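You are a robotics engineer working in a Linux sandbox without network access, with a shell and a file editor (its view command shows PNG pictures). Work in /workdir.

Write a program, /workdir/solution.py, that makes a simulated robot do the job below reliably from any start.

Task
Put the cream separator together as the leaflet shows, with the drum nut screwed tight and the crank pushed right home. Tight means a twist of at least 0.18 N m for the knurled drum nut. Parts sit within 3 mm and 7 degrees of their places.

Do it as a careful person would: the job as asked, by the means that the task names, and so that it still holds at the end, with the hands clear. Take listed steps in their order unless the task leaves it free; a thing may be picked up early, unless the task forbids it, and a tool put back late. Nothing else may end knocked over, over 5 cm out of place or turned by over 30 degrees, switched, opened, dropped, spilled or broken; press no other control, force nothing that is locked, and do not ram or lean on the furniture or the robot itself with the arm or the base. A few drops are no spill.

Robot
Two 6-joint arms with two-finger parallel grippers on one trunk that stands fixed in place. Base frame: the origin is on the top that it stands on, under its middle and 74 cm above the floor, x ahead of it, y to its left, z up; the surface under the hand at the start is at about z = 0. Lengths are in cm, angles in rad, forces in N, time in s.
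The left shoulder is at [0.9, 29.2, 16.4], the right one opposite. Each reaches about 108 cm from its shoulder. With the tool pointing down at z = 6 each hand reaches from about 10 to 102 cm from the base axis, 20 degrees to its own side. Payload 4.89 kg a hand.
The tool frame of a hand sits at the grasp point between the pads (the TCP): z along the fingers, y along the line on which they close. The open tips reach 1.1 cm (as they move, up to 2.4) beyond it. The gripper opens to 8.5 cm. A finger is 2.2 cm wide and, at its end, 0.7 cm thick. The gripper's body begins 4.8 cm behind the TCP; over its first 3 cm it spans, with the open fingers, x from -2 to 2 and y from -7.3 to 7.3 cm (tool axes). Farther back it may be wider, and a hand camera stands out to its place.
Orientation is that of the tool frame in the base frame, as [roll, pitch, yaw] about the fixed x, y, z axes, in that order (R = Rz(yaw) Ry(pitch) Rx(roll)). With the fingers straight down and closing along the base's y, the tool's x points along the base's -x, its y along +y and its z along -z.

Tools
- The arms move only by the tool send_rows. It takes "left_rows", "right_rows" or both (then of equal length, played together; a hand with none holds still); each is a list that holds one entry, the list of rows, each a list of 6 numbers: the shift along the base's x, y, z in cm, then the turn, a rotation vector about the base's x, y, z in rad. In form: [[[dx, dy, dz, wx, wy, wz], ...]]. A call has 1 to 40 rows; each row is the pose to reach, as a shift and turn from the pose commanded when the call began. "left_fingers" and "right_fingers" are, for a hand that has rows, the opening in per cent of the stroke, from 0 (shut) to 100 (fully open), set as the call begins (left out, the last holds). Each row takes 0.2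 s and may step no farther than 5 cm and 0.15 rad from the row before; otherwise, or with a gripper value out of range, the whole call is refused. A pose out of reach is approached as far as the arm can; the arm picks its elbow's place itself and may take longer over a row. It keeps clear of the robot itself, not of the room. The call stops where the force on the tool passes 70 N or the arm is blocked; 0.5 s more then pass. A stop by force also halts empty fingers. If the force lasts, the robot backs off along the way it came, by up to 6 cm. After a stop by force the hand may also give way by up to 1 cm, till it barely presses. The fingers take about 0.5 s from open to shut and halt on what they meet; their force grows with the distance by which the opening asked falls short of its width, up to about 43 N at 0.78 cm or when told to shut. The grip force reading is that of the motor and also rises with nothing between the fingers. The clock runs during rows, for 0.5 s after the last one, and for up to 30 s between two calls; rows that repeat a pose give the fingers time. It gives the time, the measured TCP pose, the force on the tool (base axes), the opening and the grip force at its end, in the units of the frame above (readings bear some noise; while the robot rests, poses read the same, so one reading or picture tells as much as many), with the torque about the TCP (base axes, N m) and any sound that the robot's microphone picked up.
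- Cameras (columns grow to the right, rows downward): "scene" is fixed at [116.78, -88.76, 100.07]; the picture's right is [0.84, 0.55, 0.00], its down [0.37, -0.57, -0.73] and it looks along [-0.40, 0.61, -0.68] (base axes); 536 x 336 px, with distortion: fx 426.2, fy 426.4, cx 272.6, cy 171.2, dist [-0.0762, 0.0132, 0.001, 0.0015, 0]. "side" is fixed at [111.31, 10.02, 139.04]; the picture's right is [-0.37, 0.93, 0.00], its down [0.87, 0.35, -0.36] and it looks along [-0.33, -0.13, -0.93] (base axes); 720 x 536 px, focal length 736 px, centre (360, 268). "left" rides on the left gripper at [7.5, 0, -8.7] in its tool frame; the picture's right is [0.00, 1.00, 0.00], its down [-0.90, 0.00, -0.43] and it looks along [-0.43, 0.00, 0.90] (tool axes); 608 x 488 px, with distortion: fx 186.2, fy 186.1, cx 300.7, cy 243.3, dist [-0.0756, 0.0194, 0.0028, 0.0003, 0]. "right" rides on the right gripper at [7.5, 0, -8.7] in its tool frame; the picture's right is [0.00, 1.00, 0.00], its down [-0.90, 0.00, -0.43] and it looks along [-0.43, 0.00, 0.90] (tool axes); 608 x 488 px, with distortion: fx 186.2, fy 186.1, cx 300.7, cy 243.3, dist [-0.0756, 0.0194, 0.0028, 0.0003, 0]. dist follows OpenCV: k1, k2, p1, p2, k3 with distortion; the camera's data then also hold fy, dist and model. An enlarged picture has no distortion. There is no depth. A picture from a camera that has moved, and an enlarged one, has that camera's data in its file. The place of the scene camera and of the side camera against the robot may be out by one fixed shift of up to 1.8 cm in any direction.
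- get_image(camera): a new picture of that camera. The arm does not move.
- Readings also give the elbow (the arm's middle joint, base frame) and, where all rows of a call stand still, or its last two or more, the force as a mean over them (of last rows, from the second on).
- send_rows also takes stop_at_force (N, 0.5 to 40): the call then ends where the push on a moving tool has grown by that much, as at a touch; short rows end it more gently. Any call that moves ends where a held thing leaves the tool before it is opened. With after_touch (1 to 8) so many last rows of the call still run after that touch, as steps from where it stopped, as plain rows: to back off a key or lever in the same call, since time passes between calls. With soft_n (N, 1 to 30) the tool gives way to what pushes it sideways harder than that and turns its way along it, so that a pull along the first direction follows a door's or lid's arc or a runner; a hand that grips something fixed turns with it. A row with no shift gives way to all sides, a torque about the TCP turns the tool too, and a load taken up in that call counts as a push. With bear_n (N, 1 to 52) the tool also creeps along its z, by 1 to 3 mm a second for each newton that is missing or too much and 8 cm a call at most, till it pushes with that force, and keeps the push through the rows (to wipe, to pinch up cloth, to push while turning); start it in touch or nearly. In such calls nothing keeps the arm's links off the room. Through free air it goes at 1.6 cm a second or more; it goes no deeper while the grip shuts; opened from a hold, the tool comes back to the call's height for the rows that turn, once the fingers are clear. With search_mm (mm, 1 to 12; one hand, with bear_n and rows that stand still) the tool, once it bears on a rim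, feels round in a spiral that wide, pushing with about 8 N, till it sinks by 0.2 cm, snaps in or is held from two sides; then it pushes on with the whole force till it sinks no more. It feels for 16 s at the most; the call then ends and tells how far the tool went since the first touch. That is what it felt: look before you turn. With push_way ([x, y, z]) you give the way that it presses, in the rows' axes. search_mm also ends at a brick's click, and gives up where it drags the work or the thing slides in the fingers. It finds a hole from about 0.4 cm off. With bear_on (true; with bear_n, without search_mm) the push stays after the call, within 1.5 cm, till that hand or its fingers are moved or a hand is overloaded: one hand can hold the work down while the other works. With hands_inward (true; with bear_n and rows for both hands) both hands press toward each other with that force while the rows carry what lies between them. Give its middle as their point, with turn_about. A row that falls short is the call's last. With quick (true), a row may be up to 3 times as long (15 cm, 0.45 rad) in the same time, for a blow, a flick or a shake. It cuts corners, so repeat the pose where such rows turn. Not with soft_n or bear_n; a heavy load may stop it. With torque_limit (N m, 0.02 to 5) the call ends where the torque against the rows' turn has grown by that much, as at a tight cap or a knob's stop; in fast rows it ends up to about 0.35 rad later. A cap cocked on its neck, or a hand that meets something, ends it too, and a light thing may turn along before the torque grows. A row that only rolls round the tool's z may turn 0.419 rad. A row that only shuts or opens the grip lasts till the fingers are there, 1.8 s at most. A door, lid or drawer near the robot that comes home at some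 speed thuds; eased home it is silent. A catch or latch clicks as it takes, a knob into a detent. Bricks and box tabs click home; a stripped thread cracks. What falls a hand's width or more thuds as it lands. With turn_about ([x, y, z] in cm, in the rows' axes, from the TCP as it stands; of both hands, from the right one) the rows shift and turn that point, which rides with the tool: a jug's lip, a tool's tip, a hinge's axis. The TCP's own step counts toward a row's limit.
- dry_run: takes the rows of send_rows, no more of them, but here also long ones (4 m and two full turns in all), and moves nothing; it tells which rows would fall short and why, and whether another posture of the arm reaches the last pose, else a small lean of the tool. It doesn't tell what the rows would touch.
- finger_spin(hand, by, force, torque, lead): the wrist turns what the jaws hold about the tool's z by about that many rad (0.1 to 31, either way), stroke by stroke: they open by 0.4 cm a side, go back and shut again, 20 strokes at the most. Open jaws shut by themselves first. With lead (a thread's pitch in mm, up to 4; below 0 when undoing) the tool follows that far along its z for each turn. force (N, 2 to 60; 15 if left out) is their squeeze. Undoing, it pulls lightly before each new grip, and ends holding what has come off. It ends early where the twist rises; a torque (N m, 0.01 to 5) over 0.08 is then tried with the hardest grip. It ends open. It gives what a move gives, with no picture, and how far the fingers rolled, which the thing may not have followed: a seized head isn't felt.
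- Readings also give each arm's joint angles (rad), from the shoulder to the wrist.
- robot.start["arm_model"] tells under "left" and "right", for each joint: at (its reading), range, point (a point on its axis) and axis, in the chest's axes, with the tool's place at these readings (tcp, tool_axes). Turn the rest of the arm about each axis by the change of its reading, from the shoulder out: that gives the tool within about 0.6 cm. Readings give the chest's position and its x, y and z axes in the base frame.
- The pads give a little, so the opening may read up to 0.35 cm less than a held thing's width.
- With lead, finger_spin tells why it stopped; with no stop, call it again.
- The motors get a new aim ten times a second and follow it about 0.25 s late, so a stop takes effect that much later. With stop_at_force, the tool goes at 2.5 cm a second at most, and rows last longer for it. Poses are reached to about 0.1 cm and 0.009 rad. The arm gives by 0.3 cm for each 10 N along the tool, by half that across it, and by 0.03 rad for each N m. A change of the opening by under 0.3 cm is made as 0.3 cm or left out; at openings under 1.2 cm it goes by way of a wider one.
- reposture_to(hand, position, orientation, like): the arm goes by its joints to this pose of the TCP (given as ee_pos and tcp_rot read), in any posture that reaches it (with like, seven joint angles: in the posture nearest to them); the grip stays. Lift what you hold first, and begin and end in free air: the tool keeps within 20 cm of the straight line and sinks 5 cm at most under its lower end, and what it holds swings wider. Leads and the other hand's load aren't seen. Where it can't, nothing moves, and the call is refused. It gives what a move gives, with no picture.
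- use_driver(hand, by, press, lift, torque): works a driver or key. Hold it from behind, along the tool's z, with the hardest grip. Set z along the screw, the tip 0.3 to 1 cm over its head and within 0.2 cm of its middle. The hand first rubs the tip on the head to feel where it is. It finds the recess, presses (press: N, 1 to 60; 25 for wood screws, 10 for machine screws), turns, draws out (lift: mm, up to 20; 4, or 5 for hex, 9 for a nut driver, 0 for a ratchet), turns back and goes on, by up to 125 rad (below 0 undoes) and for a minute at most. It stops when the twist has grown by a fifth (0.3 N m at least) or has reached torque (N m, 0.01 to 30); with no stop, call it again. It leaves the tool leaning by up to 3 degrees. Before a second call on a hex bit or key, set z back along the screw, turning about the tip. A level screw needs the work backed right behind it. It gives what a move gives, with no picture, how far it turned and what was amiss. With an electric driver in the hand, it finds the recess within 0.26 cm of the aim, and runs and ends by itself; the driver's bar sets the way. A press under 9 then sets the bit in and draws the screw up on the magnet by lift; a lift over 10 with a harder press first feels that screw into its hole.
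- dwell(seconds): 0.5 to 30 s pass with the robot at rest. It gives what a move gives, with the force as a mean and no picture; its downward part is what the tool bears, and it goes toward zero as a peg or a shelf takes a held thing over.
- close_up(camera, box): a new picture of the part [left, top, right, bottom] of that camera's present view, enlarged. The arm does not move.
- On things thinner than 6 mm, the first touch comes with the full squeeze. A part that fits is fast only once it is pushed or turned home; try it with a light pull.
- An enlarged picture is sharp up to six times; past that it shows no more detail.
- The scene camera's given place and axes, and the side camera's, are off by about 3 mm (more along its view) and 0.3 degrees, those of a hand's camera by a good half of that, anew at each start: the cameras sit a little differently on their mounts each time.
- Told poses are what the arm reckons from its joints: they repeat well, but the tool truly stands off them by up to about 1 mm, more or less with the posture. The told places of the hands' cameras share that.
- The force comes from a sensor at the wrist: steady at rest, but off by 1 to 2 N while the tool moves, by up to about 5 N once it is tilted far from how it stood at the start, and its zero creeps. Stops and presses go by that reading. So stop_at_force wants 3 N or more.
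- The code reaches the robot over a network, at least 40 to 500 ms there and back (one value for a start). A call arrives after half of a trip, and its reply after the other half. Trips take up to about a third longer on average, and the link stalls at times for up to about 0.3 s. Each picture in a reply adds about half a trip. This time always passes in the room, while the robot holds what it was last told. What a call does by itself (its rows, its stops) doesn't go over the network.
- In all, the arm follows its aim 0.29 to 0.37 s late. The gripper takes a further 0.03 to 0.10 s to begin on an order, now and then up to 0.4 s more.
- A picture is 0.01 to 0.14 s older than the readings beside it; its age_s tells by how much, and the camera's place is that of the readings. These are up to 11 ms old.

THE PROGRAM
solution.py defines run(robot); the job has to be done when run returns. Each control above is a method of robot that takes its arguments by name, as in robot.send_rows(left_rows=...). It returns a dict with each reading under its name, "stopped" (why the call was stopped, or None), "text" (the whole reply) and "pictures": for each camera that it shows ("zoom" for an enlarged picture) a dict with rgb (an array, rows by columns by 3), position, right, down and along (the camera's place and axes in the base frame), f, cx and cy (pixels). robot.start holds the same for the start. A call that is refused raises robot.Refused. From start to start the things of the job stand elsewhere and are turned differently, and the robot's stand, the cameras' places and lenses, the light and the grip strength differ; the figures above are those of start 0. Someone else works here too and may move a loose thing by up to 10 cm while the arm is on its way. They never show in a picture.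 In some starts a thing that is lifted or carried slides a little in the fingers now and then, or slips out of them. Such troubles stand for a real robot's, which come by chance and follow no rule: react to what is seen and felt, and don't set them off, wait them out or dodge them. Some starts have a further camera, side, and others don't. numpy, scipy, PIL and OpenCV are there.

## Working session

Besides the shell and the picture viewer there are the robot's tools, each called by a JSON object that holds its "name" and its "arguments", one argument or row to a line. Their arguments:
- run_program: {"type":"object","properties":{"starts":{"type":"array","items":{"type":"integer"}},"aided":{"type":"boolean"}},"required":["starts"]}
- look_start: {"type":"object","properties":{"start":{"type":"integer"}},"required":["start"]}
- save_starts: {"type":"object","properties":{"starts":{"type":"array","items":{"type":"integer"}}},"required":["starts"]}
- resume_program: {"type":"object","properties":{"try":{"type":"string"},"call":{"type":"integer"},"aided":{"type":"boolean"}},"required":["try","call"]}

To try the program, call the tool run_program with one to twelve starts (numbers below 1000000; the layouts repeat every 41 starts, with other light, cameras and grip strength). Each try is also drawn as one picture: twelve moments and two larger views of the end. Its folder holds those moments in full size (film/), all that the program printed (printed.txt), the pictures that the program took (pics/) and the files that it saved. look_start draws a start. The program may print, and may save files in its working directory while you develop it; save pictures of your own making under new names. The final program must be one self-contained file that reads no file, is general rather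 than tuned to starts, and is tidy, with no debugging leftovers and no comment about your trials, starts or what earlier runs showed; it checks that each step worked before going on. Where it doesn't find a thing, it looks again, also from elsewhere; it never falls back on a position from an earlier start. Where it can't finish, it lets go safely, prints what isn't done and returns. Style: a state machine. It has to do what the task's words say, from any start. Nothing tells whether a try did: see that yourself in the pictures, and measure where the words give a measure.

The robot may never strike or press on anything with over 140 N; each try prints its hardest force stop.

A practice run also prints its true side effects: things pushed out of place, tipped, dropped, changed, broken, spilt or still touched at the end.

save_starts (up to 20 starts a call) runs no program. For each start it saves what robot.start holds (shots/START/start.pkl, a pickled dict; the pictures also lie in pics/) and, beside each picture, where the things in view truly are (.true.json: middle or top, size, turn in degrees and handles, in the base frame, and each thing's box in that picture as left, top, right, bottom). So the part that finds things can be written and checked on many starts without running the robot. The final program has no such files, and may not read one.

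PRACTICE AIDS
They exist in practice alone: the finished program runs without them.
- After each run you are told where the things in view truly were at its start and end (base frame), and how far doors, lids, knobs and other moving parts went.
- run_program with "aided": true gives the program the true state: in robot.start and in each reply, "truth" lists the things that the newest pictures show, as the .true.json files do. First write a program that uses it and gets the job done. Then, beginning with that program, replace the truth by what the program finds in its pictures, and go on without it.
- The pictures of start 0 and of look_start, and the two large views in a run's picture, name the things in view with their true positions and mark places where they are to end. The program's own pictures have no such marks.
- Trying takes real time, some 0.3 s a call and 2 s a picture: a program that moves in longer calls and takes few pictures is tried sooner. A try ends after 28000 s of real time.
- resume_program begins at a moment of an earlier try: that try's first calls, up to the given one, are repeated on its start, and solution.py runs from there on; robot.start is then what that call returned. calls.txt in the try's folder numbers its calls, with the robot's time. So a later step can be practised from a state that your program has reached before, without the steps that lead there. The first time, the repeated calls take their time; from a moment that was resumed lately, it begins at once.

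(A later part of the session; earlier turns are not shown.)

```bash
cd /workdir/dev; cat lg.sh fl.sh; cut -c1-260 ../runs/042_start58/log.txt | head -70
```

```text
#!/bin/bash
# lg.sh RUN [from-regex] [n]: compact log
f=/workdir/runs/$1/log.txt
awk -v re="${2:-^SURVEY}" '$0~re{p=1} p' $f | grep -v -E "fingers: 100.0\} .*w8.[45].* T\[[^]]*\] *$|^RELEASE|^GRIP" | sed -E 's/ T\[[^]]*\]//; s/(left|right)_fingers/f/; s/stop_at_force/saf/; s/; the commanded pose is now.*//; s/, /,/g; s/^ +/ /' | cut -c1-${W:-190} | head -${3:-60}
#!/bin/bash
# filter for logs on stdin
grep -v -E "^RELEASE|fit machine s[0-9.]+ n[0-9]+ d\[0.0, 0.0, 0.0\]" | sed -E 's/ T\[[^]]*\]//; s/(left|right)_fingers/f/; s/stop_at_force/saf/; s/; the commanded pose is now.*//; s/, /,/g; s/^ +/ /; s/hardest press of base.*//' | cut -c1-${W:-190}
SURVEY drum bottom right t=0 c0
    c2  {left_fingers: 100.0} -> [32.98, 8.01, 52.01] w8.51 F[0.0, -0.1, -0.1] T[0.03, 0.0, -0.01]  
    c4  {left_fingers: 100.0} -> [56.99, 31.98, 41.96] w8.51 F[-0.3, -0.2, 0.0] T[0.03, -0.04, 0.01]  
    c9  {left_fingers: 100.0} -> [53.05, 8.96, 42.02] w8.51 F[0.1, -0.2, 0.0] T[0.04, 0.03, 0.0]  
    c15  {right_fingers: 100.0} -> [56.98, -32.06, 41.97] w8.51 F[0.0, -0.2, 0.5] T[0.03, 0.0, 0.01]  
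    c20  {right_fingers: 100.0} -> [53.0, -8.96, 42.02] w8.51 F[-0.6, -0.6, 0.3] T[0.09, -0.09, 0.0]  
    c26  {left_fingers: 100.0} -> [51.01, 26.96, 42.0] w8.51 F[-0.2, -0.2, -0.2] T[0.03, -0.04, 0.01]  
    c31  {left_fingers: 100.0} -> [46.97, 4.03, 42.0] w8.51 F[0.0, 0.2, 0.1] T[-0.02, 0.03, -0.01]  
    c37  {right_fingers: 100.0} -> [50.96, -26.99, 41.98] w8.51 F[-0.9, 0.1, 0.8] T[-0.02, -0.12, 0.01]  
    c42  {right_fingers: 100.0} -> [47.04, -4.07, 42.06] w8.51 F[-0.5, -0.1, 0.3] T[0.02, -0.07, 0.0]  
    c48  {left_fingers: 100.0} -> [61.97, 38.0, 42.05] w8.51 F[-0.2, -0.3, 0.6] T[0.03, -0.03, 0.01]  
    c53  {left_fingers: 100.0} -> [57.96, 15.01, 42.02] w8.51 F[-0.2, 0.3, 0.2] T[-0.03, -0.01, 0.0]  
    c59  {right_fingers: 100.0} -> [61.99, -38.04, 41.97] w8.51 F[-1.1, 0.0, 0.0] T[-0.01, -0.15, 0.01]  
    c64  {right_fingers: 100.0} -> [57.97, -14.97, 42.06] w8.51 F[-1.5, 0.0, 0.2] T[0.0, -0.22, 0.01]  
FINISH drum bottom right t=105 c68
Not in place: drum bottom, seal, distributor, cone disc, cone disc, cone disc, cone disc, cone disc, cone disc, cone disc, brass cone, hood, drum nut, steel spout, cream spout, float chamber, float, tank, stopper, crank
```

```bash
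cd /workdir/dev; W=230 ./lg.sh 042_start54 "^CHOOSE drum nut" 75
```

```text
CHOOSE drum nut right t=592 c269
 plan right cost 0.08 lean 3 [44.69,-34.02,3.48] j [-0.1,0.1,2.4,2.4,1.6,-0.7] cpu 0.2
APPROACH drum nut right t=592 c269
 c270  {f: 45.88} -> [44.85,-33.92,7.73] w3.91 F[0.6,1.4,0.1]  
 fit drum nut s0.67 n169 d[-0.18,0.13,0.01] -> [44.4,-33.96,0.89] y-0 t0.7  #133
 fit drum nut s0.72 n122 d[0.0,-0.01,0.01] -> [44.44,-33.95,0.81] y-0 t0.0  #134
 plan right cost 0.32 lean 0 [44.44,-33.95,3.41] j [-0.1,0.1,2.4,2.5,1.6,0.1] cpu 0.4
 c272  {f: 45.88} -> [44.51,-33.98,5.07] w3.91 F[0.6,0.5,0.6]  
 c273  {saf: 4.0} -> [44.38,-33.93,3.46] w3.91 F[0.2,0.7,0.8]  
 c274  {f: 0.0} -> [44.38,-33.93,3.46] w2.88 F[0.3,0.5,0.7]  
CARRY drum nut right t=607 c275
 plan right cost 0.32 lean 0 [44.01,9.59,17.83] j [0.7,0.4,1.5,1.9,1.6,-1.4] cpu 0.2
AIM drum nut right t=612 c276
 fit machine s0.49 n673 d[0.07,0.09,-0.05] -> [44.05,9.73,-0.12] y90 t0.0  #135
 onlook 1 [-0.87,-0.35,0.37] s0.47 n579 cpu0.2
 fit drum nut s0.68 n200 d[0.04,-0.11,0.01] -> [44.03,9.57,16.72] y134 t0.6  #136
INSERT drum nut right t=612 c279
 c280  {saf: 4.0} -> [44.01,9.77,17.86] w2.88 F[0.7,0.9,0.8] load [44.02,9.67,15.22] y134 t0.1 
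TIGHTEN drum nut right t=617 c280
 c281  {bear_n: 5.0,torque_limit: 0.15} -> [44.02,9.77,17.78] w2.88 F[-0.8,-1.0,2.9] load [43.98,9.85,15.14] y-26 t0.0 
 c282  {bear_n: 5.0,torque_limit: 0.15} -> [44.0,9.75,17.75] w2.88 F[0.4,-0.4,3.4] load [44.04,9.84,15.11] y-82 t0.1 
 c283 finger_spin {by: 14.0,force: 25.0,torque: 0.3,lead: 1.5} -> [43.9,9.74,17.35] w4.39 F[1.0,0.6,0.2] load [43.87,9.79,14.71] y16 t1.3 fingers rolled: 13.998 | strokes: 6
 c284 finger_spin {by: 14.0,force: 25.0,torque: 0.3,lead: 1.5} -> [43.84,9.69,17.03] w4.39 F[0.7,0.7,0.1] load [43.9,9.81,14.39] y-66 t1.1 fingers rolled: 13.998 | strokes: 6
 c285 finger_spin {by: 14.0,force: 25.0,torque: 0.3,lead: 1.5} -> [43.88,9.69,16.83] w4.32 F[0.8,0.7,-0.2] load [43.86,9.76,14.19] y33 t2.1 fingers rolled: 13.998 | strokes: 6
 c286 finger_spin {by: 14.0,force: 25.0,torque: 0.3,lead: 1.5} -> [43.97,9.82,16.66] w4.39 F[0.6,0.7,-0.2] load [44.06,9.96,14.02] y-96 t1.7 fingers rolled: 11.694 | strokes: 6
 c287  {f: 45.88} -> [43.97,9.82,16.65] w3.91 F[0.5,0.7,-0.2] load [44.06,9.96,14.01] y-96 t1.7 
drum nut: it doesn't get tight
INSPECT drum nut right t=868 c288
 fit machine s0.51 n1308 d[-0.09,-0.02,0.04] -> [43.96,9.72,-0.09] y89 t0.0  #137
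 onlook 1 [-0.76,-0.42,0.41] s0.51 n582 cpu0.2
 fit drum nut s0.65 n529 d[0.01,-0.03,0.09] -> [43.97,9.69,14.35] y89 t0.3  #138
 fit drum nut s0.65 n529 d[0.01,-0.03,-0.41] -> [43.97,9.69,14.35] y89 t0.3  #139
 fit drum nut s0.65 n529 d[0.01,-0.03,-0.91] -> [43.97,9.69,14.35] y89 t0.3  #140
 fit machine s0.57 n2216 d[0.0,0.0,0.0] -> [43.96,9.72,-0.09] y89 t0.0  #141
 fit machine s0.64 n1881 d[0.0,0.0,0.0] -> [43.96,9.72,-0.09] y89 t0.0  #142
 fit drum nut s0.65 n530 d[0.01,-0.03,-0.21] -> [43.96,9.69,14.35] y85 t0.4  #143
 fit drum nut s0.56 n569 d[0.0,0.0,0.0] -> [43.96,9.69,14.35] y85 t0.4  #144
 fit drum nut s0.65 n530 d[0.01,-0.03,-0.81] -> [43.96,9.69,14.35] y89 t0.4  #145
 fit drum nut s0.56 n567 d[0.0,0.0,0.0] -> [43.96,9.69,14.35] y89 t0.4  #146
 fit drum nut s0.65 n530 d[0.01,-0.03,-1.41] -> [43.96,9.68,14.35] y83 t0.3  #147
 fit drum nut s0.57 n566 d[0.0,0.0,0.0] -> [43.96,9.68,14.35] y83 t0.3  #148
drum nut: it doesn't sit in its place
CHOOSE drum nut right t=879 c295
 plan right cost 0.37 lean 0 [43.98,9.67,16.96] j [0.7,0.4,1.6,2.0,1.6,-1.5] cpu 0.3
APPROACH drum nut right t=879 c295
 c296  {f: 45.88} -> [43.99,9.68,21.3] w3.89 F[0.5,1.0,0.1]  
 fit drum nut s0.68 n156 d[0.05,-0.02,0.03] -> [44.02,9.67,14.38] y85 t0.5  #149
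 fit drum nut s0.66 n312 d[-0.01,0.01,-0.0] -> [44.01,9.67,14.37] y85 t0.6  #150
 plan right cost 0.40 lean 1 [43.98,9.66,16.98] j [0.7,0.4,1.6,2.0,1.6,-2.1] cpu 0.8
 c300  {f: 45.88} -> [43.92,9.6,18.67] w3.89 F[0.8,0.4,0.5]  
 c301  {saf: 4.0} -> [43.96,9.67,16.98] w3.89 F[0.5,0.9,0.4]  
 c302  {f: 0.0} -> [43.96,9.69,16.99] w2.88 F[0.9,1.4,0.5]  
TIGHTEN drum nut right t=896 c302
 c303  {bear_n: 5.0,torque_limit: 0.15} -> [43.97,9.69,16.94] w2.88 F[1.0,0.8,0.3] load [44.02,9.67,14.32] y82 t0.5 stopped in row 2 (right hand): the torque grew by the amount asked
 c304 finger_spin {by: 14.0,force: 25.0,torque: 0.3,lead: 1.5} -> [43.96,9.79,16.81] w4.39 F[0.6,0.8,0.1] load [44.0,9.8,14.19] y-178 t0.4 fingers rolled: 13.998 | strokes: 5
 c305  {f: 45.88} -> [43.96,9.79,16.81] w3.89 F[0.5,0.8,0.1] load [44.0,9.8,14.19] y-178 t0.4 
drum nut: it lies the wrong way up
CHOOSE drum nut right t=951 c306
 plan right cost 17.34 lean 70 [43.37,7.55,14.82] j [0.4,0.6,2.3,3.9,0.8,-0.4] cpu 11.6
APPROACH drum nut right t=951 c306
 c307  {f: 45.88} -> [43.78,3.9,23.76] w3.89 F[0.5,0.7,1.3]  
 c308  {f: 45.88} -> [41.88,2.79,16.61] w3.89 F[0.1,0.5,1.5]  
 fit drum nut s0.51 n128 d[-0.12,-0.25,0.08] -> [43.9,9.41,15.51] y-82 t174.8  #151
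 fit drum nut s0.47 n243 d[0.05,0.2,-0.02] -> [43.95,9.6,15.49] y-82 t179.3  #152
 plan right cost 17.28 lean 70 [43.3,7.5,14.87] j [0.4,0.6,2.3,3.9,0.8,-0.4] cpu 9.8
 c312  {f: 45.88} -> [42.51,4.96,15.74] w3.89 F[-0.1,0.7,1.8]  
 c313  {saf: 4.0} -> [43.29,7.51,14.9] w3.89 F[0.0,0.3,1.6]  
 c314  {f: 0.0} -> [43.27,7.44,15.12] w2.83 F[-1.1,-1.6,7.3]  
CARRY drum nut right t=997 c315
 plan right cost 17.28 lean 70 [43.3,7.5,14.87] j [0.4,0.6,2.3,3.9,0.8,-0.4] cpu 0.0
SET_DOWN drum nut right t=997 c315
 c316  {} -> [44.91,4.79,22.06] w0.00 F[0.4,-0.2,0.7] load [44.92,5.81,20.0] y-75 t86.5 heard: thud | stopped in row 20 (right hand): the held thing left the tool
 c317  {f: 0.0} -> [44.91,4.79,22.06] w0.00 F[0.7,-0.2,0.7] load [44.91,5.81,20.0] y-75 t86.4 
 c318  {f: 45.88} -> [44.91,4.79,22.06] w3.89 F[0.7,-0.3,0.6] load [44.91,5.81,20.0] y-75 t86.4 
 LOST at [44.4,5.7,20.0] stand [44.0,9.7]
```

```bash
cd /workdir/runs; grep -h "finger_spin" 042_start*/log.txt | sed -E 's/\{.*\}//' | cut -c1-330; ls 042_start54 | head -20; grep -n "spin" 042_start54/calls.txt | cut -c1-400
```

```text
    c305 finger_spin  -> [49.36, 14.68, 17.38] w4.23 F[0.4, -0.1, 0.5] T[0.02, 0.02, 0.03] load [49.34, 14.64, 14.87] y-63 t1.9 fingers rolled: 13.998 | strokes: 6
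    c306 finger_spin  -> [49.31, 14.67, 17.25] w4.23 F[0.5, -0.2, 0.4] T[0.0, 0.05, 0.03] load [49.26, 14.74, 14.74] y-145 t0.7 fingers rolled: 13.998 | strokes: 6
    c307 finger_spin  -> [49.43, 14.78, 17.1] w4.28 F[0.4, -0.4, 0.5] T[0.07, 0.07, 0.01] load [49.37, 14.77, 14.59] y-102 t1.5 fingers rolled: 5.864 | strokes: 4 | stopped: the twist at the wrist rose to the torque asked for
    c312 finger_spin  -> [49.24, 0.21, 17.51] w4.41 F[0.4, 0.6, 0.0] T[-0.02, 0.06, 0.0] load [49.17, 0.23, 14.99] y32 t1.8 fingers rolled: 13.998 | strokes: 6
    c313 finger_spin  -> [49.17, 0.3, 17.3] w4.41 F[0.4, 0.4, 0.1] T[-0.04, 0.09, 0.0] load [49.22, 0.4, 14.78] y-51 t1.1 fingers rolled: 13.998 | strokes: 6
    c314 finger_spin  -> [49.22, 0.38, 17.16] w4.37 F[0.6, 0.7, 0.2] T[-0.05, 0.09, -0.02] load [49.18, 0.48, 14.64] y-14 t1.1 fingers rolled: 5.882 | strokes: 4 | stopped: the twist at the wrist rose to the torque asked for
    c264 finger_spin  -> [60.65, 1.78, 17.55] w4.37 F[-0.5, 0.5, -0.4] T[-0.1, -0.06, -0.01] load [60.86, 1.92, 14.94] y-78 t2.5 fingers rolled: 13.998 | strokes: 6
    c265 finger_spin  -> [60.43, 1.75, 17.29] w4.37 F[0.3, 0.0, -0.2] T[0.02, -0.01, 0.0] load [60.56, 1.68, 14.67] y-160 t1.4 fingers rolled: 13.998 | strokes: 6
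    c266 finger_spin  -> [60.5, 1.73, 17.09] w4.29 F[-0.3, 0.4, 0.1] T[0.0, -0.05, 0.01] load [60.67, 1.97, 14.48] y-45 t3.3 fingers rolled: 13.299 | strokes: 7 | stopped: it turns too hard, or the strokes slip, at about 0.28 N m
    c267 finger_spin  -> [60.55, 1.76, 17.08] w4.39 F[0.0, 0.6, -0.3] T[-0.09, -0.01, 0.0] load [60.73, 1.75, 14.46] y-135 t1.8 fingers rolled: 4.276 | strokes: 4 | stopped: the twist at the wrist rose to the torque asked for
    c300 finger_spin  -> [56.51, -2.43, 17.46] w4.37 F[-0.0, 0.6, 0.2] T[-0.13, -0.05, 0.03] load [56.4, -2.49, 14.95] y-73 t0.8 fingers rolled: 13.998 | strokes: 6
    c301 finger_spin  -> [56.53, -2.46, 17.13] w4.41 F[-0.1, 0.5, 0.3] T[-0.1, -0.04, 0.02] load [56.45, -2.36, 14.62] y-155 t0.8 fingers rolled: 13.998 | strokes: 6
    c302 finger_spin  -> [56.6, -2.43, 16.97] w4.41 F[-0.9, 0.2, 0.6] T[-0.05, -0.14, 0.04] load [56.57, -2.3, 14.46] y-179 t0.8 fingers rolled: 6.283 | strokes: 4 | stopped: it turns too hard, or the strokes slip, at about 0.28 N m
    c303 finger_spin  -> [56.59, -2.44, 16.85] w4.41 F[-0.3, 0.8, 0.7] T[-0.17, -0.02, 0.03] load [56.57, -2.29, 14.34] y178 t0.7 fingers rolled: 9.076 | strokes: 5 | stopped: it turns too hard, or the strokes slip, at about 0.28 N m
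    c322 finger_spin  -> [56.5, -2.43, 16.79] w4.41 F[-0.3, 0.6, 0.5] T[-0.06, 0.0, 0.02] load [56.54, -2.45, 14.16] y-47 t0.7 fingers rolled: 13.998 | strokes: 6
    c500 finger_spin  -> [44.7, 7.23, 17.25] w4.25 F[-0.1, 0.7, -0.0] T[-0.08, 0.0, 0.01] load [44.72, 7.25, 14.45] y82 t1.8 fingers rolled: 13.998 | strokes: 6
    c501 finger_spin  -> [44.79, 7.35, 16.95] w4.25 F[0.0, 0.7, 0.5] T[-0.08, 0.01, 0.02] load [44.87, 7.31, 14.15] y0 t0.6 fingers rolled: 13.998 | strokes: 6
    c502 finger_spin  -> [44.68, 7.43, 16.8] w4.28 F[0.1, 0.2, 1.0] T[-0.02, 0.0, 0.03] load [44.73, 7.44, 14.0] y45 t1.3 fingers rolled: 5.882 | strokes: 4 | stopped: the twist at the wrist rose to the torque asked for
    c283 finger_spin  -> [43.9, 9.74, 17.35] w4.39 F[1.0, 0.6, 0.2] T[-0.11, 0.11, 0.02] load [43.87, 9.79, 14.71] y16 t1.3 fingers rolled: 13.998 | strokes: 6
    c284 finger_spin  -> [43.84, 9.69, 17.03] w4.39 F[0.7, 0.7, 0.1] T[-0.12, 0.06, 0.02] load [43.9, 9.81, 14.39] y-66 t1.1 fingers rolled: 13.998 | strokes: 6
    c285 finger_spin  -> [43.88, 9.69, 16.83] w4.32 F[0.8, 0.7, -0.2] T[-0.11, 0.04, 0.02] load [43.86, 9.76, 14.19] y33 t2.1 fingers rolled: 13.998 | strokes: 6
    c286 finger_spin  -> [43.97, 9.82, 16.66] w4.39 F[0.6, 0.7, -0.2] T[-0.08, 0.03, 0.01] load [44.06, 9.96, 14.02] y-96 t1.7 fingers rolled: 11.694 | strokes: 6
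    c304 finger_spin  -> [43.96, 9.79, 16.81] w4.39 F[0.6, 0.8, 0.1] T[-0.13, 0.08, 0.02] load [44.0, 9.8, 14.19] y-178 t0.4 fingers rolled: 13.998 | strokes: 5
    c263 finger_spin  -> [56.13, -4.23, 17.38] w4.40 F[1.7, 0.5, 0.9] T[-0.1, 0.22, 0.0] load [55.98, -4.21, 14.79] y-13 t1.1 fingers rolled: 13.998 | strokes: 6
    c264 finger_spin  -> [56.02, -4.17, 17.08] w4.37 F[1.6, 0.6, 0.7] T[-0.06, 0.2, -0.01] load [56.06, -4.0, 14.49] y-94 t0.9 fingers rolled: 13.998 | strokes: 6
    c265 finger_spin  -> [56.09, -4.2, 16.96] w4.31 F[1.2, 0.7, 1.6] T[-0.14, 0.13, 0.0] load [55.97, -4.09, 14.37] y-45 t0.8 fingers rolled: 5.76 | strokes: 4 | stopped: the twist at the wrist rose to the torque asked for
    c279 finger_spin  -> [43.96, 16.77, 17.4] w4.41 F[0.0, 0.8, 0.4] T[-0.14, 0.02, 0.01] load [43.95, 16.72, 14.94] y-14 t1.2 fingers rolled: 13.998 | strokes: 6
    c280 finger_spin  -> [43.91, 16.71, 17.06] w4.38 F[0.4, 0.3, 1.3] T[-0.06, 0.01, 0.01] load [43.87, 16.77, 14.61] y-97 t1.2 fingers rolled: 13.998 | strokes: 6
    c281 finger_spin  -> [43.89, 16.75, 16.97] w4.38 F[-0.0, 0.2, 0.5] T[0.0, 0.02, -0.01] load [43.84, 16.74, 14.51] y-57 t1.0 fingers rolled: 5.882 | strokes: 4 | stopped: the twist at the wrist rose to the torque asked for
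calls.txt
film
film.png
found.pkl
loc01.pkl
loc02.pkl
loc03.pkl
loc04.pkl
loc05.pkl
loc06.pkl
loc07.pkl
log.txt
o000_approach_drum_bottom.jpg
o001_approach_drum_bottom.jpg
o002_aim_stand.jpg
o003_aim_drum_bottom.jpg
o004_check_stand.jpg
o005_check_drum_bottom.jpg
o006_check_drum_bottom.jpg
o007_check_drum_bottom.jpg
283:283 685.4 s finger_spin
284:284 739.6 s finger_spin
285:285 805.1 s finger_spin
286:286 864.4 s finger_spin
304:304 947.5 s finger_spin
```

```bash
cd /workdir/dev; W=230 ./lg.sh 042_start51 "^CHOOSE drum nut" 75
```

```text
CHOOSE drum nut right t=596 c265
 plan right cost 0.14 lean 1 [54.75,-47.92,3.43] j [-0.4,0.3,2.2,2.4,1.6,0.9] cpu 0.2
APPROACH drum nut right t=596 c265
 c266  {f: 45.88} -> [54.76,-47.82,7.66] w3.93 F[0.2,1.2,0.0]  
 fit drum nut s0.85 n127 d[0.08,-0.06,0.08] -> [54.83,-48.02,0.9] y-0 t0.3  #127
 fit drum nut s0.80 n122 d[0.0,0.0,0.01] -> [54.85,-48.07,0.81] y-0 t0.0  #128
 plan right cost 0.52 lean 0 [54.85,-48.07,3.42] j [-0.4,0.3,2.1,2.4,1.6,-0.9] cpu 0.5
 c268  {f: 45.88} -> [54.83,-48.06,5.16] w3.93 F[0.3,1.0,0.3]  
 c269  {saf: 4.0} -> [54.82,-48.03,3.46] w3.93 F[-0.7,0.3,0.6]  
 c270  {f: 0.0} -> [54.82,-48.03,3.46] w2.88 F[-0.6,0.4,0.8]  
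 c271  {} -> [54.82,-48.08,5.95] w0.00 F[0.0,0.8,-0.2] load [54.85,-48.12,3.3] y-0 t0.2 stopped in row 6 (right hand): the held thing left the tool
 c272  {f: 0.0} -> [54.82,-48.08,5.95] w0.00 F[-0.1,0.8,-0.3] load [54.85,-48.12,3.3] y-0 t0.2 
 c273  {f: 45.88} -> [54.82,-48.08,5.95] w3.89 F[-0.1,0.8,-0.4] load [54.85,-48.12,3.3] y-0 t0.2 
 LOST at [54.8,-48.1,3.9] stand [56.7,-2.5]
drum nut: it has left the fingers
HUNT drum nut right t=619 c274
 locate L1 drum nut cpu2: [54.97,-48.08,0.7] y-113 t6.9 0.69 ; [54.65,-47.31,1.44] y18 t56.5 0.33 ; [55.13,-47.33,1.28] y-24 t63.8 0.00 
 fit drum nut s0.72 n503 d[-0.11,0.06,0.22] -> [54.86,-48.02,0.92] y-103 t0.1  #129
 fit drum nut s0.71 n502 d[0.0,0.0,0.0] -> [54.86,-48.02,0.92] y-103 t0.1  #130
 fit drum nut s0.71 n502 d[0.2,-0.7,-0.52] -> [54.85,-48.02,0.92] y27 t0.2  #131
 fit drum nut s0.70 n503 d[0.0,0.0,0.0] -> [54.85,-48.02,0.92] y27 t0.2  #132
 fit drum nut s0.73 n502 d[-0.27,-0.69,-0.36] -> [54.86,-48.02,0.92] y-11 t0.3  #133
 fit drum nut s0.72 n503 d[0.0,0.0,0.0] -> [54.86,-48.02,0.92] y-11 t0.3  #134
CHOOSE drum nut right t=648 c286
 plan right cost 0.27 lean 0 [54.85,-48.03,3.53] j [-0.4,0.3,2.2,2.4,1.6,-1.5] cpu 0.1
APPROACH drum nut right t=648 c286
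 c287  {f: 45.88} -> [54.86,-48.04,7.77] w3.93 F[0.0,0.1,-0.5]  
 fit drum nut s0.71 n168 d[-0.0,-0.02,0.0] -> [54.85,-48.03,0.92] y-11 t0.2  #135
 fit drum nut s0.72 n122 d[-0.0,-0.01,0.01] -> [54.88,-47.98,0.81] y-11 t0.0  #136
 plan right cost 0.18 lean 0 [54.88,-47.98,3.42] j [-0.4,0.3,2.1,2.4,1.6,-1.5] cpu 0.3
 c289  {f: 45.88} -> [54.83,-48.01,5.19] w3.93 F[-0.5,1.3,0.2]  
 c290  {saf: 4.0} -> [54.87,-47.99,3.39] w3.93 F[-0.2,1.2,0.6]  
 c291  {f: 0.0} -> [54.88,-47.99,3.39] w2.83 F[-0.2,1.3,0.6]  
CARRY drum nut right t=660 c292
 plan right cost 0.17 lean 0 [56.7,-2.46,17.88] j [0.5,0.4,1.5,1.9,1.6,-1.6] cpu 0.3
AIM drum nut right t=666 c293
 fit machine s0.38 n877 d[0.02,0.02,-0.03] -> [56.71,-2.44,0.03] y-135 t0.0  #137
 onlook 1 [0.41,-1.25,-0.53] s0.42 n608 cpu0.2
 fit drum nut s0.70 n181 d[0.11,-0.09,0.07] -> [56.82,-2.51,16.9] y45 t0.3  #138
INSERT drum nut right t=666 c296
 c297  {saf: 4.0} -> [56.59,-2.38,17.79] w2.83 F[-0.6,1.0,0.5] load [56.69,-2.48,15.28] y45 t0.2 
TIGHTEN drum nut right t=670 c297
 c298  {bear_n: 5.0,torque_limit: 0.15} -> [56.65,-2.39,17.73] w2.83 F[-0.1,-1.0,4.3] load [56.53,-2.35,15.22] y-116 t0.6 
 c299  {bear_n: 5.0,torque_limit: 0.15} -> [56.65,-2.41,17.71] w2.83 F[-3.3,-1.2,4.8] load [56.62,-2.28,15.2] y-172 t0.4 
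 c300 finger_spin {by: 14.0,force: 25.0,torque: 0.3,lead: 1.5} -> [56.51,-2.43,17.46] w4.37 F[-0.0,0.6,0.2] load [56.4,-2.49,14.95] y-73 t0.8 fingers rolled: 13.998 | strokes: 6
 c301 finger_spin {by: 14.0,force: 25.0,torque: 0.3,lead: 1.5} -> [56.53,-2.46,17.13] w4.41 F[-0.1,0.5,0.3] load [56.45,-2.36,14.62] y-155 t0.8 fingers rolled: 13.998 | strokes: 6
 c302 finger_spin {by: 14.0,force: 25.0,torque: 0.3,lead: 1.5} -> [56.6,-2.43,16.97] w4.41 F[-0.9,0.2,0.6] load [56.57,-2.3,14.46] y-179 t0.8 fingers rolled: 6.283 | strokes: 4 | stopped: it turns too hard,or the strokes slip,at a
 c303 finger_spin {by: 14.0,force: 25.0,torque: 0.3,lead: 1.5} -> [56.59,-2.44,16.85] w4.41 F[-0.3,0.8,0.7] load [56.57,-2.29,14.34] y178 t0.7 fingers rolled: 9.076 | strokes: 5 | stopped: it turns too hard,or the strokes slip,at 
 c304  {f: 45.88} -> [56.59,-2.44,16.84] w3.89 F[-0.3,0.8,0.7] load [56.57,-2.29,14.33] y178 t0.7 
drum nut: it doesn't get tight
INSPECT drum nut right t=887 c305
 fit machine s0.55 n1236 d[0.02,-0.03,-0.04] -> [56.73,-2.47,-0.01] y-136 t0.0  #139
 onlook 1 [0.36,-1.19,-0.56] s0.44 n625 cpu0.2
 fit drum nut s0.63 n530 d[-0.04,0.0,0.05] -> [56.69,-2.47,14.39] y-136 t0.3  #140
 fit drum nut s0.63 n530 d[-0.04,0.0,-0.45] -> [56.69,-2.47,14.39] y-136 t0.3  #141
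 fit drum nut s0.63 n530 d[-0.04,0.0,-0.95] -> [56.69,-2.47,14.39] y-136 t0.3  #142
 fit machine s0.56 n2203 d[0.0,0.0,0.0] -> [56.73,-2.47,-0.01] y-136 t0.0  #143
 fit machine s0.63 n1826 d[0.0,0.0,0.0] -> [56.73,-2.47,-0.01] y-136 t0.0  #144
 fit drum nut s0.64 n529 d[-0.04,-0.0,-0.25] -> [56.69,-2.47,14.39] y-138 t0.3  #145
 fit drum nut s0.57 n566 d[0.0,0.0,0.0] -> [56.69,-2.47,14.39] y-138 t0.3  #146
 fit drum nut s0.64 n529 d[-0.04,-0.0,-0.85] -> [56.69,-2.47,14.39] y-138 t0.3  #147
 fit drum nut s0.57 n567 d[0.0,0.0,0.0] -> [56.69,-2.47,14.39] y-138 t0.3  #148
 fit drum nut s0.17 n564 d[-0.04,0.02,-0.36] -> [56.7,-2.45,15.48] y-135 t5.7  #149
 fit drum nut s0.16 n564 d[0.0,0.0,0.0] -> [56.7,-2.45,15.48] y-135 t5.7  #150
drum nut: it doesn't sit in its place
CHOOSE drum nut right t=898 c312
 plan right cost 0.46 lean 0 [56.68,-2.48,17.0] j [0.5,0.4,1.6,2.0,1.6,-2.4] cpu 0.4
APPROACH drum nut right t=898 c312
 c313  {f: 45.88} -> [56.69,-2.46,21.21] w3.93 F[-0.1,0.7,0.5]  
 fit drum nut s0.62 n156 d[0.11,-0.04,0.13] -> [56.8,-2.51,14.52] y-138 t1.9  #151
 fit drum nut s0.61 n312 d[-0.1,0.03,-0.12] -> [56.7,-2.48,14.4] y-138 t0.6  #152
 plan right cost 0.86 lean 1 [56.68,-2.48,17.01] j [0.5,0.4,1.6,2.0,1.6,2.3] cpu 1.0
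 c318  {f: 45.88} -> [56.66,-2.55,18.73] w3.93 F[-0.2,0.1,0.5]  
 c319  {saf: 4.0} -> [56.69,-2.47,17.01] w3.93 F[-0.5,0.3,1.3]  
 c320  {f: 0.0} -> [56.68,-2.47,17.03] w2.88 F[-1.0,0.5,1.5]  
```

```bash
cd /workdir/dev; W=200 ./lg.sh 042_start46 "^CHOOSE stopper" 22; echo; grep -E "c30[0-4] " ../runs/042_start54/log.txt | cut -c1-250; grep -E "c32[0-3] " ../runs/042_start51/log.txt | cut -c1-250; grep -h "LOST at" ../runs/04[2]*/log.txt ../runs/03[0-9]*/log.txt | wc -l; ls ../runs/042_start58/pics | head -30
```

```text
CHOOSE stopper left t=1150 c425
 plan right cost 3.58 lean 33 [67.41,-19.63,3.41] j [-0.1,0.6,1.9,2.5,1.0,1.9] cpu 4.6
APPROACH stopper right t=1161 c426
 c427  {f: 49.41} -> [66.89,-22.01,7.22] w4.25 F[0.2,-1.0,-0.1]  
 fit stopper s0.57 n143 d[-0.06,0.01,0.05] -> [69.72,-12.69,0.96] y-21 t90.7 err [0.08,0.11,-0.39] t89 #209
 fit stopper s0.57 n313 d[-0.01,-0.12,0.23] -> [69.7,-12.81,1.19] y-21 t88.2 err [0.07,-0.02,0.01] t89 #210
 plan right cost 2.65 lean 33 [67.07,-19.68,3.57] j [-0.1,0.5,1.9,2.7,1.0,-1.2] cpu 3.2
 c432  {f: 49.41} -> [66.7,-20.7,5.22] w4.25 F[0.4,-0.8,0.0]  
 c433  {saf: 4.0} -> [67.04,-19.7,3.61] w4.25 F[0.4,-1.1,0.2]  
 c434  {f: 0.0} -> [67.04,-19.7,3.62] w3.39 F[0.6,-1.1,0.5]  
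CARRY stopper right t=1192 c435
 c436  {} -> [62.62,-6.02,24.94] w0.00 F[1.3,-0.3,-0.9] load [62.63,-1.75,18.45] y39 t46.3 heard: thud,thud | stopped in row 11 (right hand): the held thing left the tool
 c437  {f: 0.0} -> [62.64,-6.02,24.92] w0.00 F[1.2,-0.3,-1.0] load [62.65,-1.75,18.43] y39 t46.3 heard: thud
 c438  {f: 49.41} -> [62.64,-6.02,24.92] w4.17 F[1.2,-0.3,-1.0] load [62.65,-1.75,18.43] y39 t46.3 
 LOST at [63.4,-4.4,21.0] stand [49.5,0.6]
stopper: it has left the fingers
 plan right cost 0.61 lean 55 [47.32,0.91,27.1] j [0.9,0.2,2.0,2.8,2.3,-2.4] cpu 0.4
HUNT stopper right t=1201 c439
 recheck crank moved [0.24,-0.14,-0.08] 0.48
 locate L4 stopper cpu67: [55.4,1.13,16.3] y100 t5.3 0.26 err [-104.1,11.4,93.4] t89; [50.26,6.66,20.83] y99 t50.9 0.25 err [-106.8,15.9,96.6] t89; [52.88,7.28,17.41] y123 t44.4 0.23 err [-105.6,15.5,
 fit stopper s0.20 n235 d[-1.18,-0.43,-0.25] -> [54.21,0.7,16.05] y91 t11.9 err [-104.76,11.56,93.12] t89 #211
 fit stopper s0.13 n383 d[0.0,0.0,0.0] -> [54.21,0.7,16.05] y91 t11.9 err [-104.76,11.56,93.12] t89 #212

    c300  {right_fingers: 45.88} -> [43.92, 9.6, 18.67] w3.89 F[0.8, 0.4, 0.5] T[-0.07, 0.09, 0.02]  
    c301  {stop_at_force: 4.0} -> [43.96, 9.67, 16.98] w3.89 F[0.5, 0.9, 0.4] T[-0.13, 0.07, 0.01]  
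    c302  {right_fingers: 0.0} -> [43.96, 9.69, 16.99] w2.88 F[0.9, 1.4, 0.5] T[-0.08, 0.09, 0.03]  
    c303  {bear_n: 5.0, torque_limit: 0.15} -> [43.97, 9.69, 16.94] w2.88 F[1.0, 0.8, 0.3] T[-0.17, 0.07, -0.01] load [44.02, 9.67, 14.32] y82 t0.5 stopped in row 2 (right hand): the torque grew by the amount asked; the commanded pose is now the meas
    c304 finger_spin {by: 14.0, force: 25.0, torque: 0.3, lead: 1.5} -> [43.96, 9.79, 16.81] w4.39 F[0.6, 0.8, 0.1] T[-0.13, 0.08, 0.02] load [44.0, 9.8, 14.19] y-178 t0.4 fingers rolled: 13.998 | strokes: 5
    c320  {right_fingers: 0.0} -> [56.68, -2.47, 17.03] w2.88 F[-1.0, 0.5, 1.5] T[-0.12, -0.16, 0.03]  
    c321  {bear_n: 5.0, torque_limit: 0.15} -> [56.65, -2.47, 16.95] w2.88 F[-1.2, 0.4, 0.6] T[-0.08, -0.16, 0.0] load [56.67, -2.48, 14.32] y-147 t0.5 stopped in row 3 (right hand): the torque grew by the amount asked; the commanded pose is now the 
    c322 finger_spin {by: 14.0, force: 25.0, torque: 0.3, lead: 1.5} -> [56.5, -2.43, 16.79] w4.41 F[-0.3, 0.6, 0.5] T[-0.06, 0.0, 0.02] load [56.54, -2.45, 14.16] y-47 t0.7 fingers rolled: 13.998 | strokes: 6
    c323  {right_fingers: 45.88} -> [56.5, -2.43, 16.79] w3.89 F[-0.2, 0.5, 0.5] T[-0.08, -0.02, 0.02] load [56.54, -2.45, 14.16] y-47 t0.7 
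47
000_left.json
000_left.png
000_right.json
000_right.png
000_scene.json
000_scene.png
000_side.json
000_side.png
004_zoom.json
004_zoom.png
006_zoom.json
006_zoom.png
008_zoom.json
008_zoom.png
009_zoom.json
009_zoom.png
010_zoom.json
010_zoom.png
012_zoom.json
012_zoom.png
014_zoom.json
014_zoom.png
015_zoom.json
015_zoom.png
016_zoom.json
016_zoom.png
020_zoom.json
020_zoom.png
021_zoom.json
021_zoom.png
```

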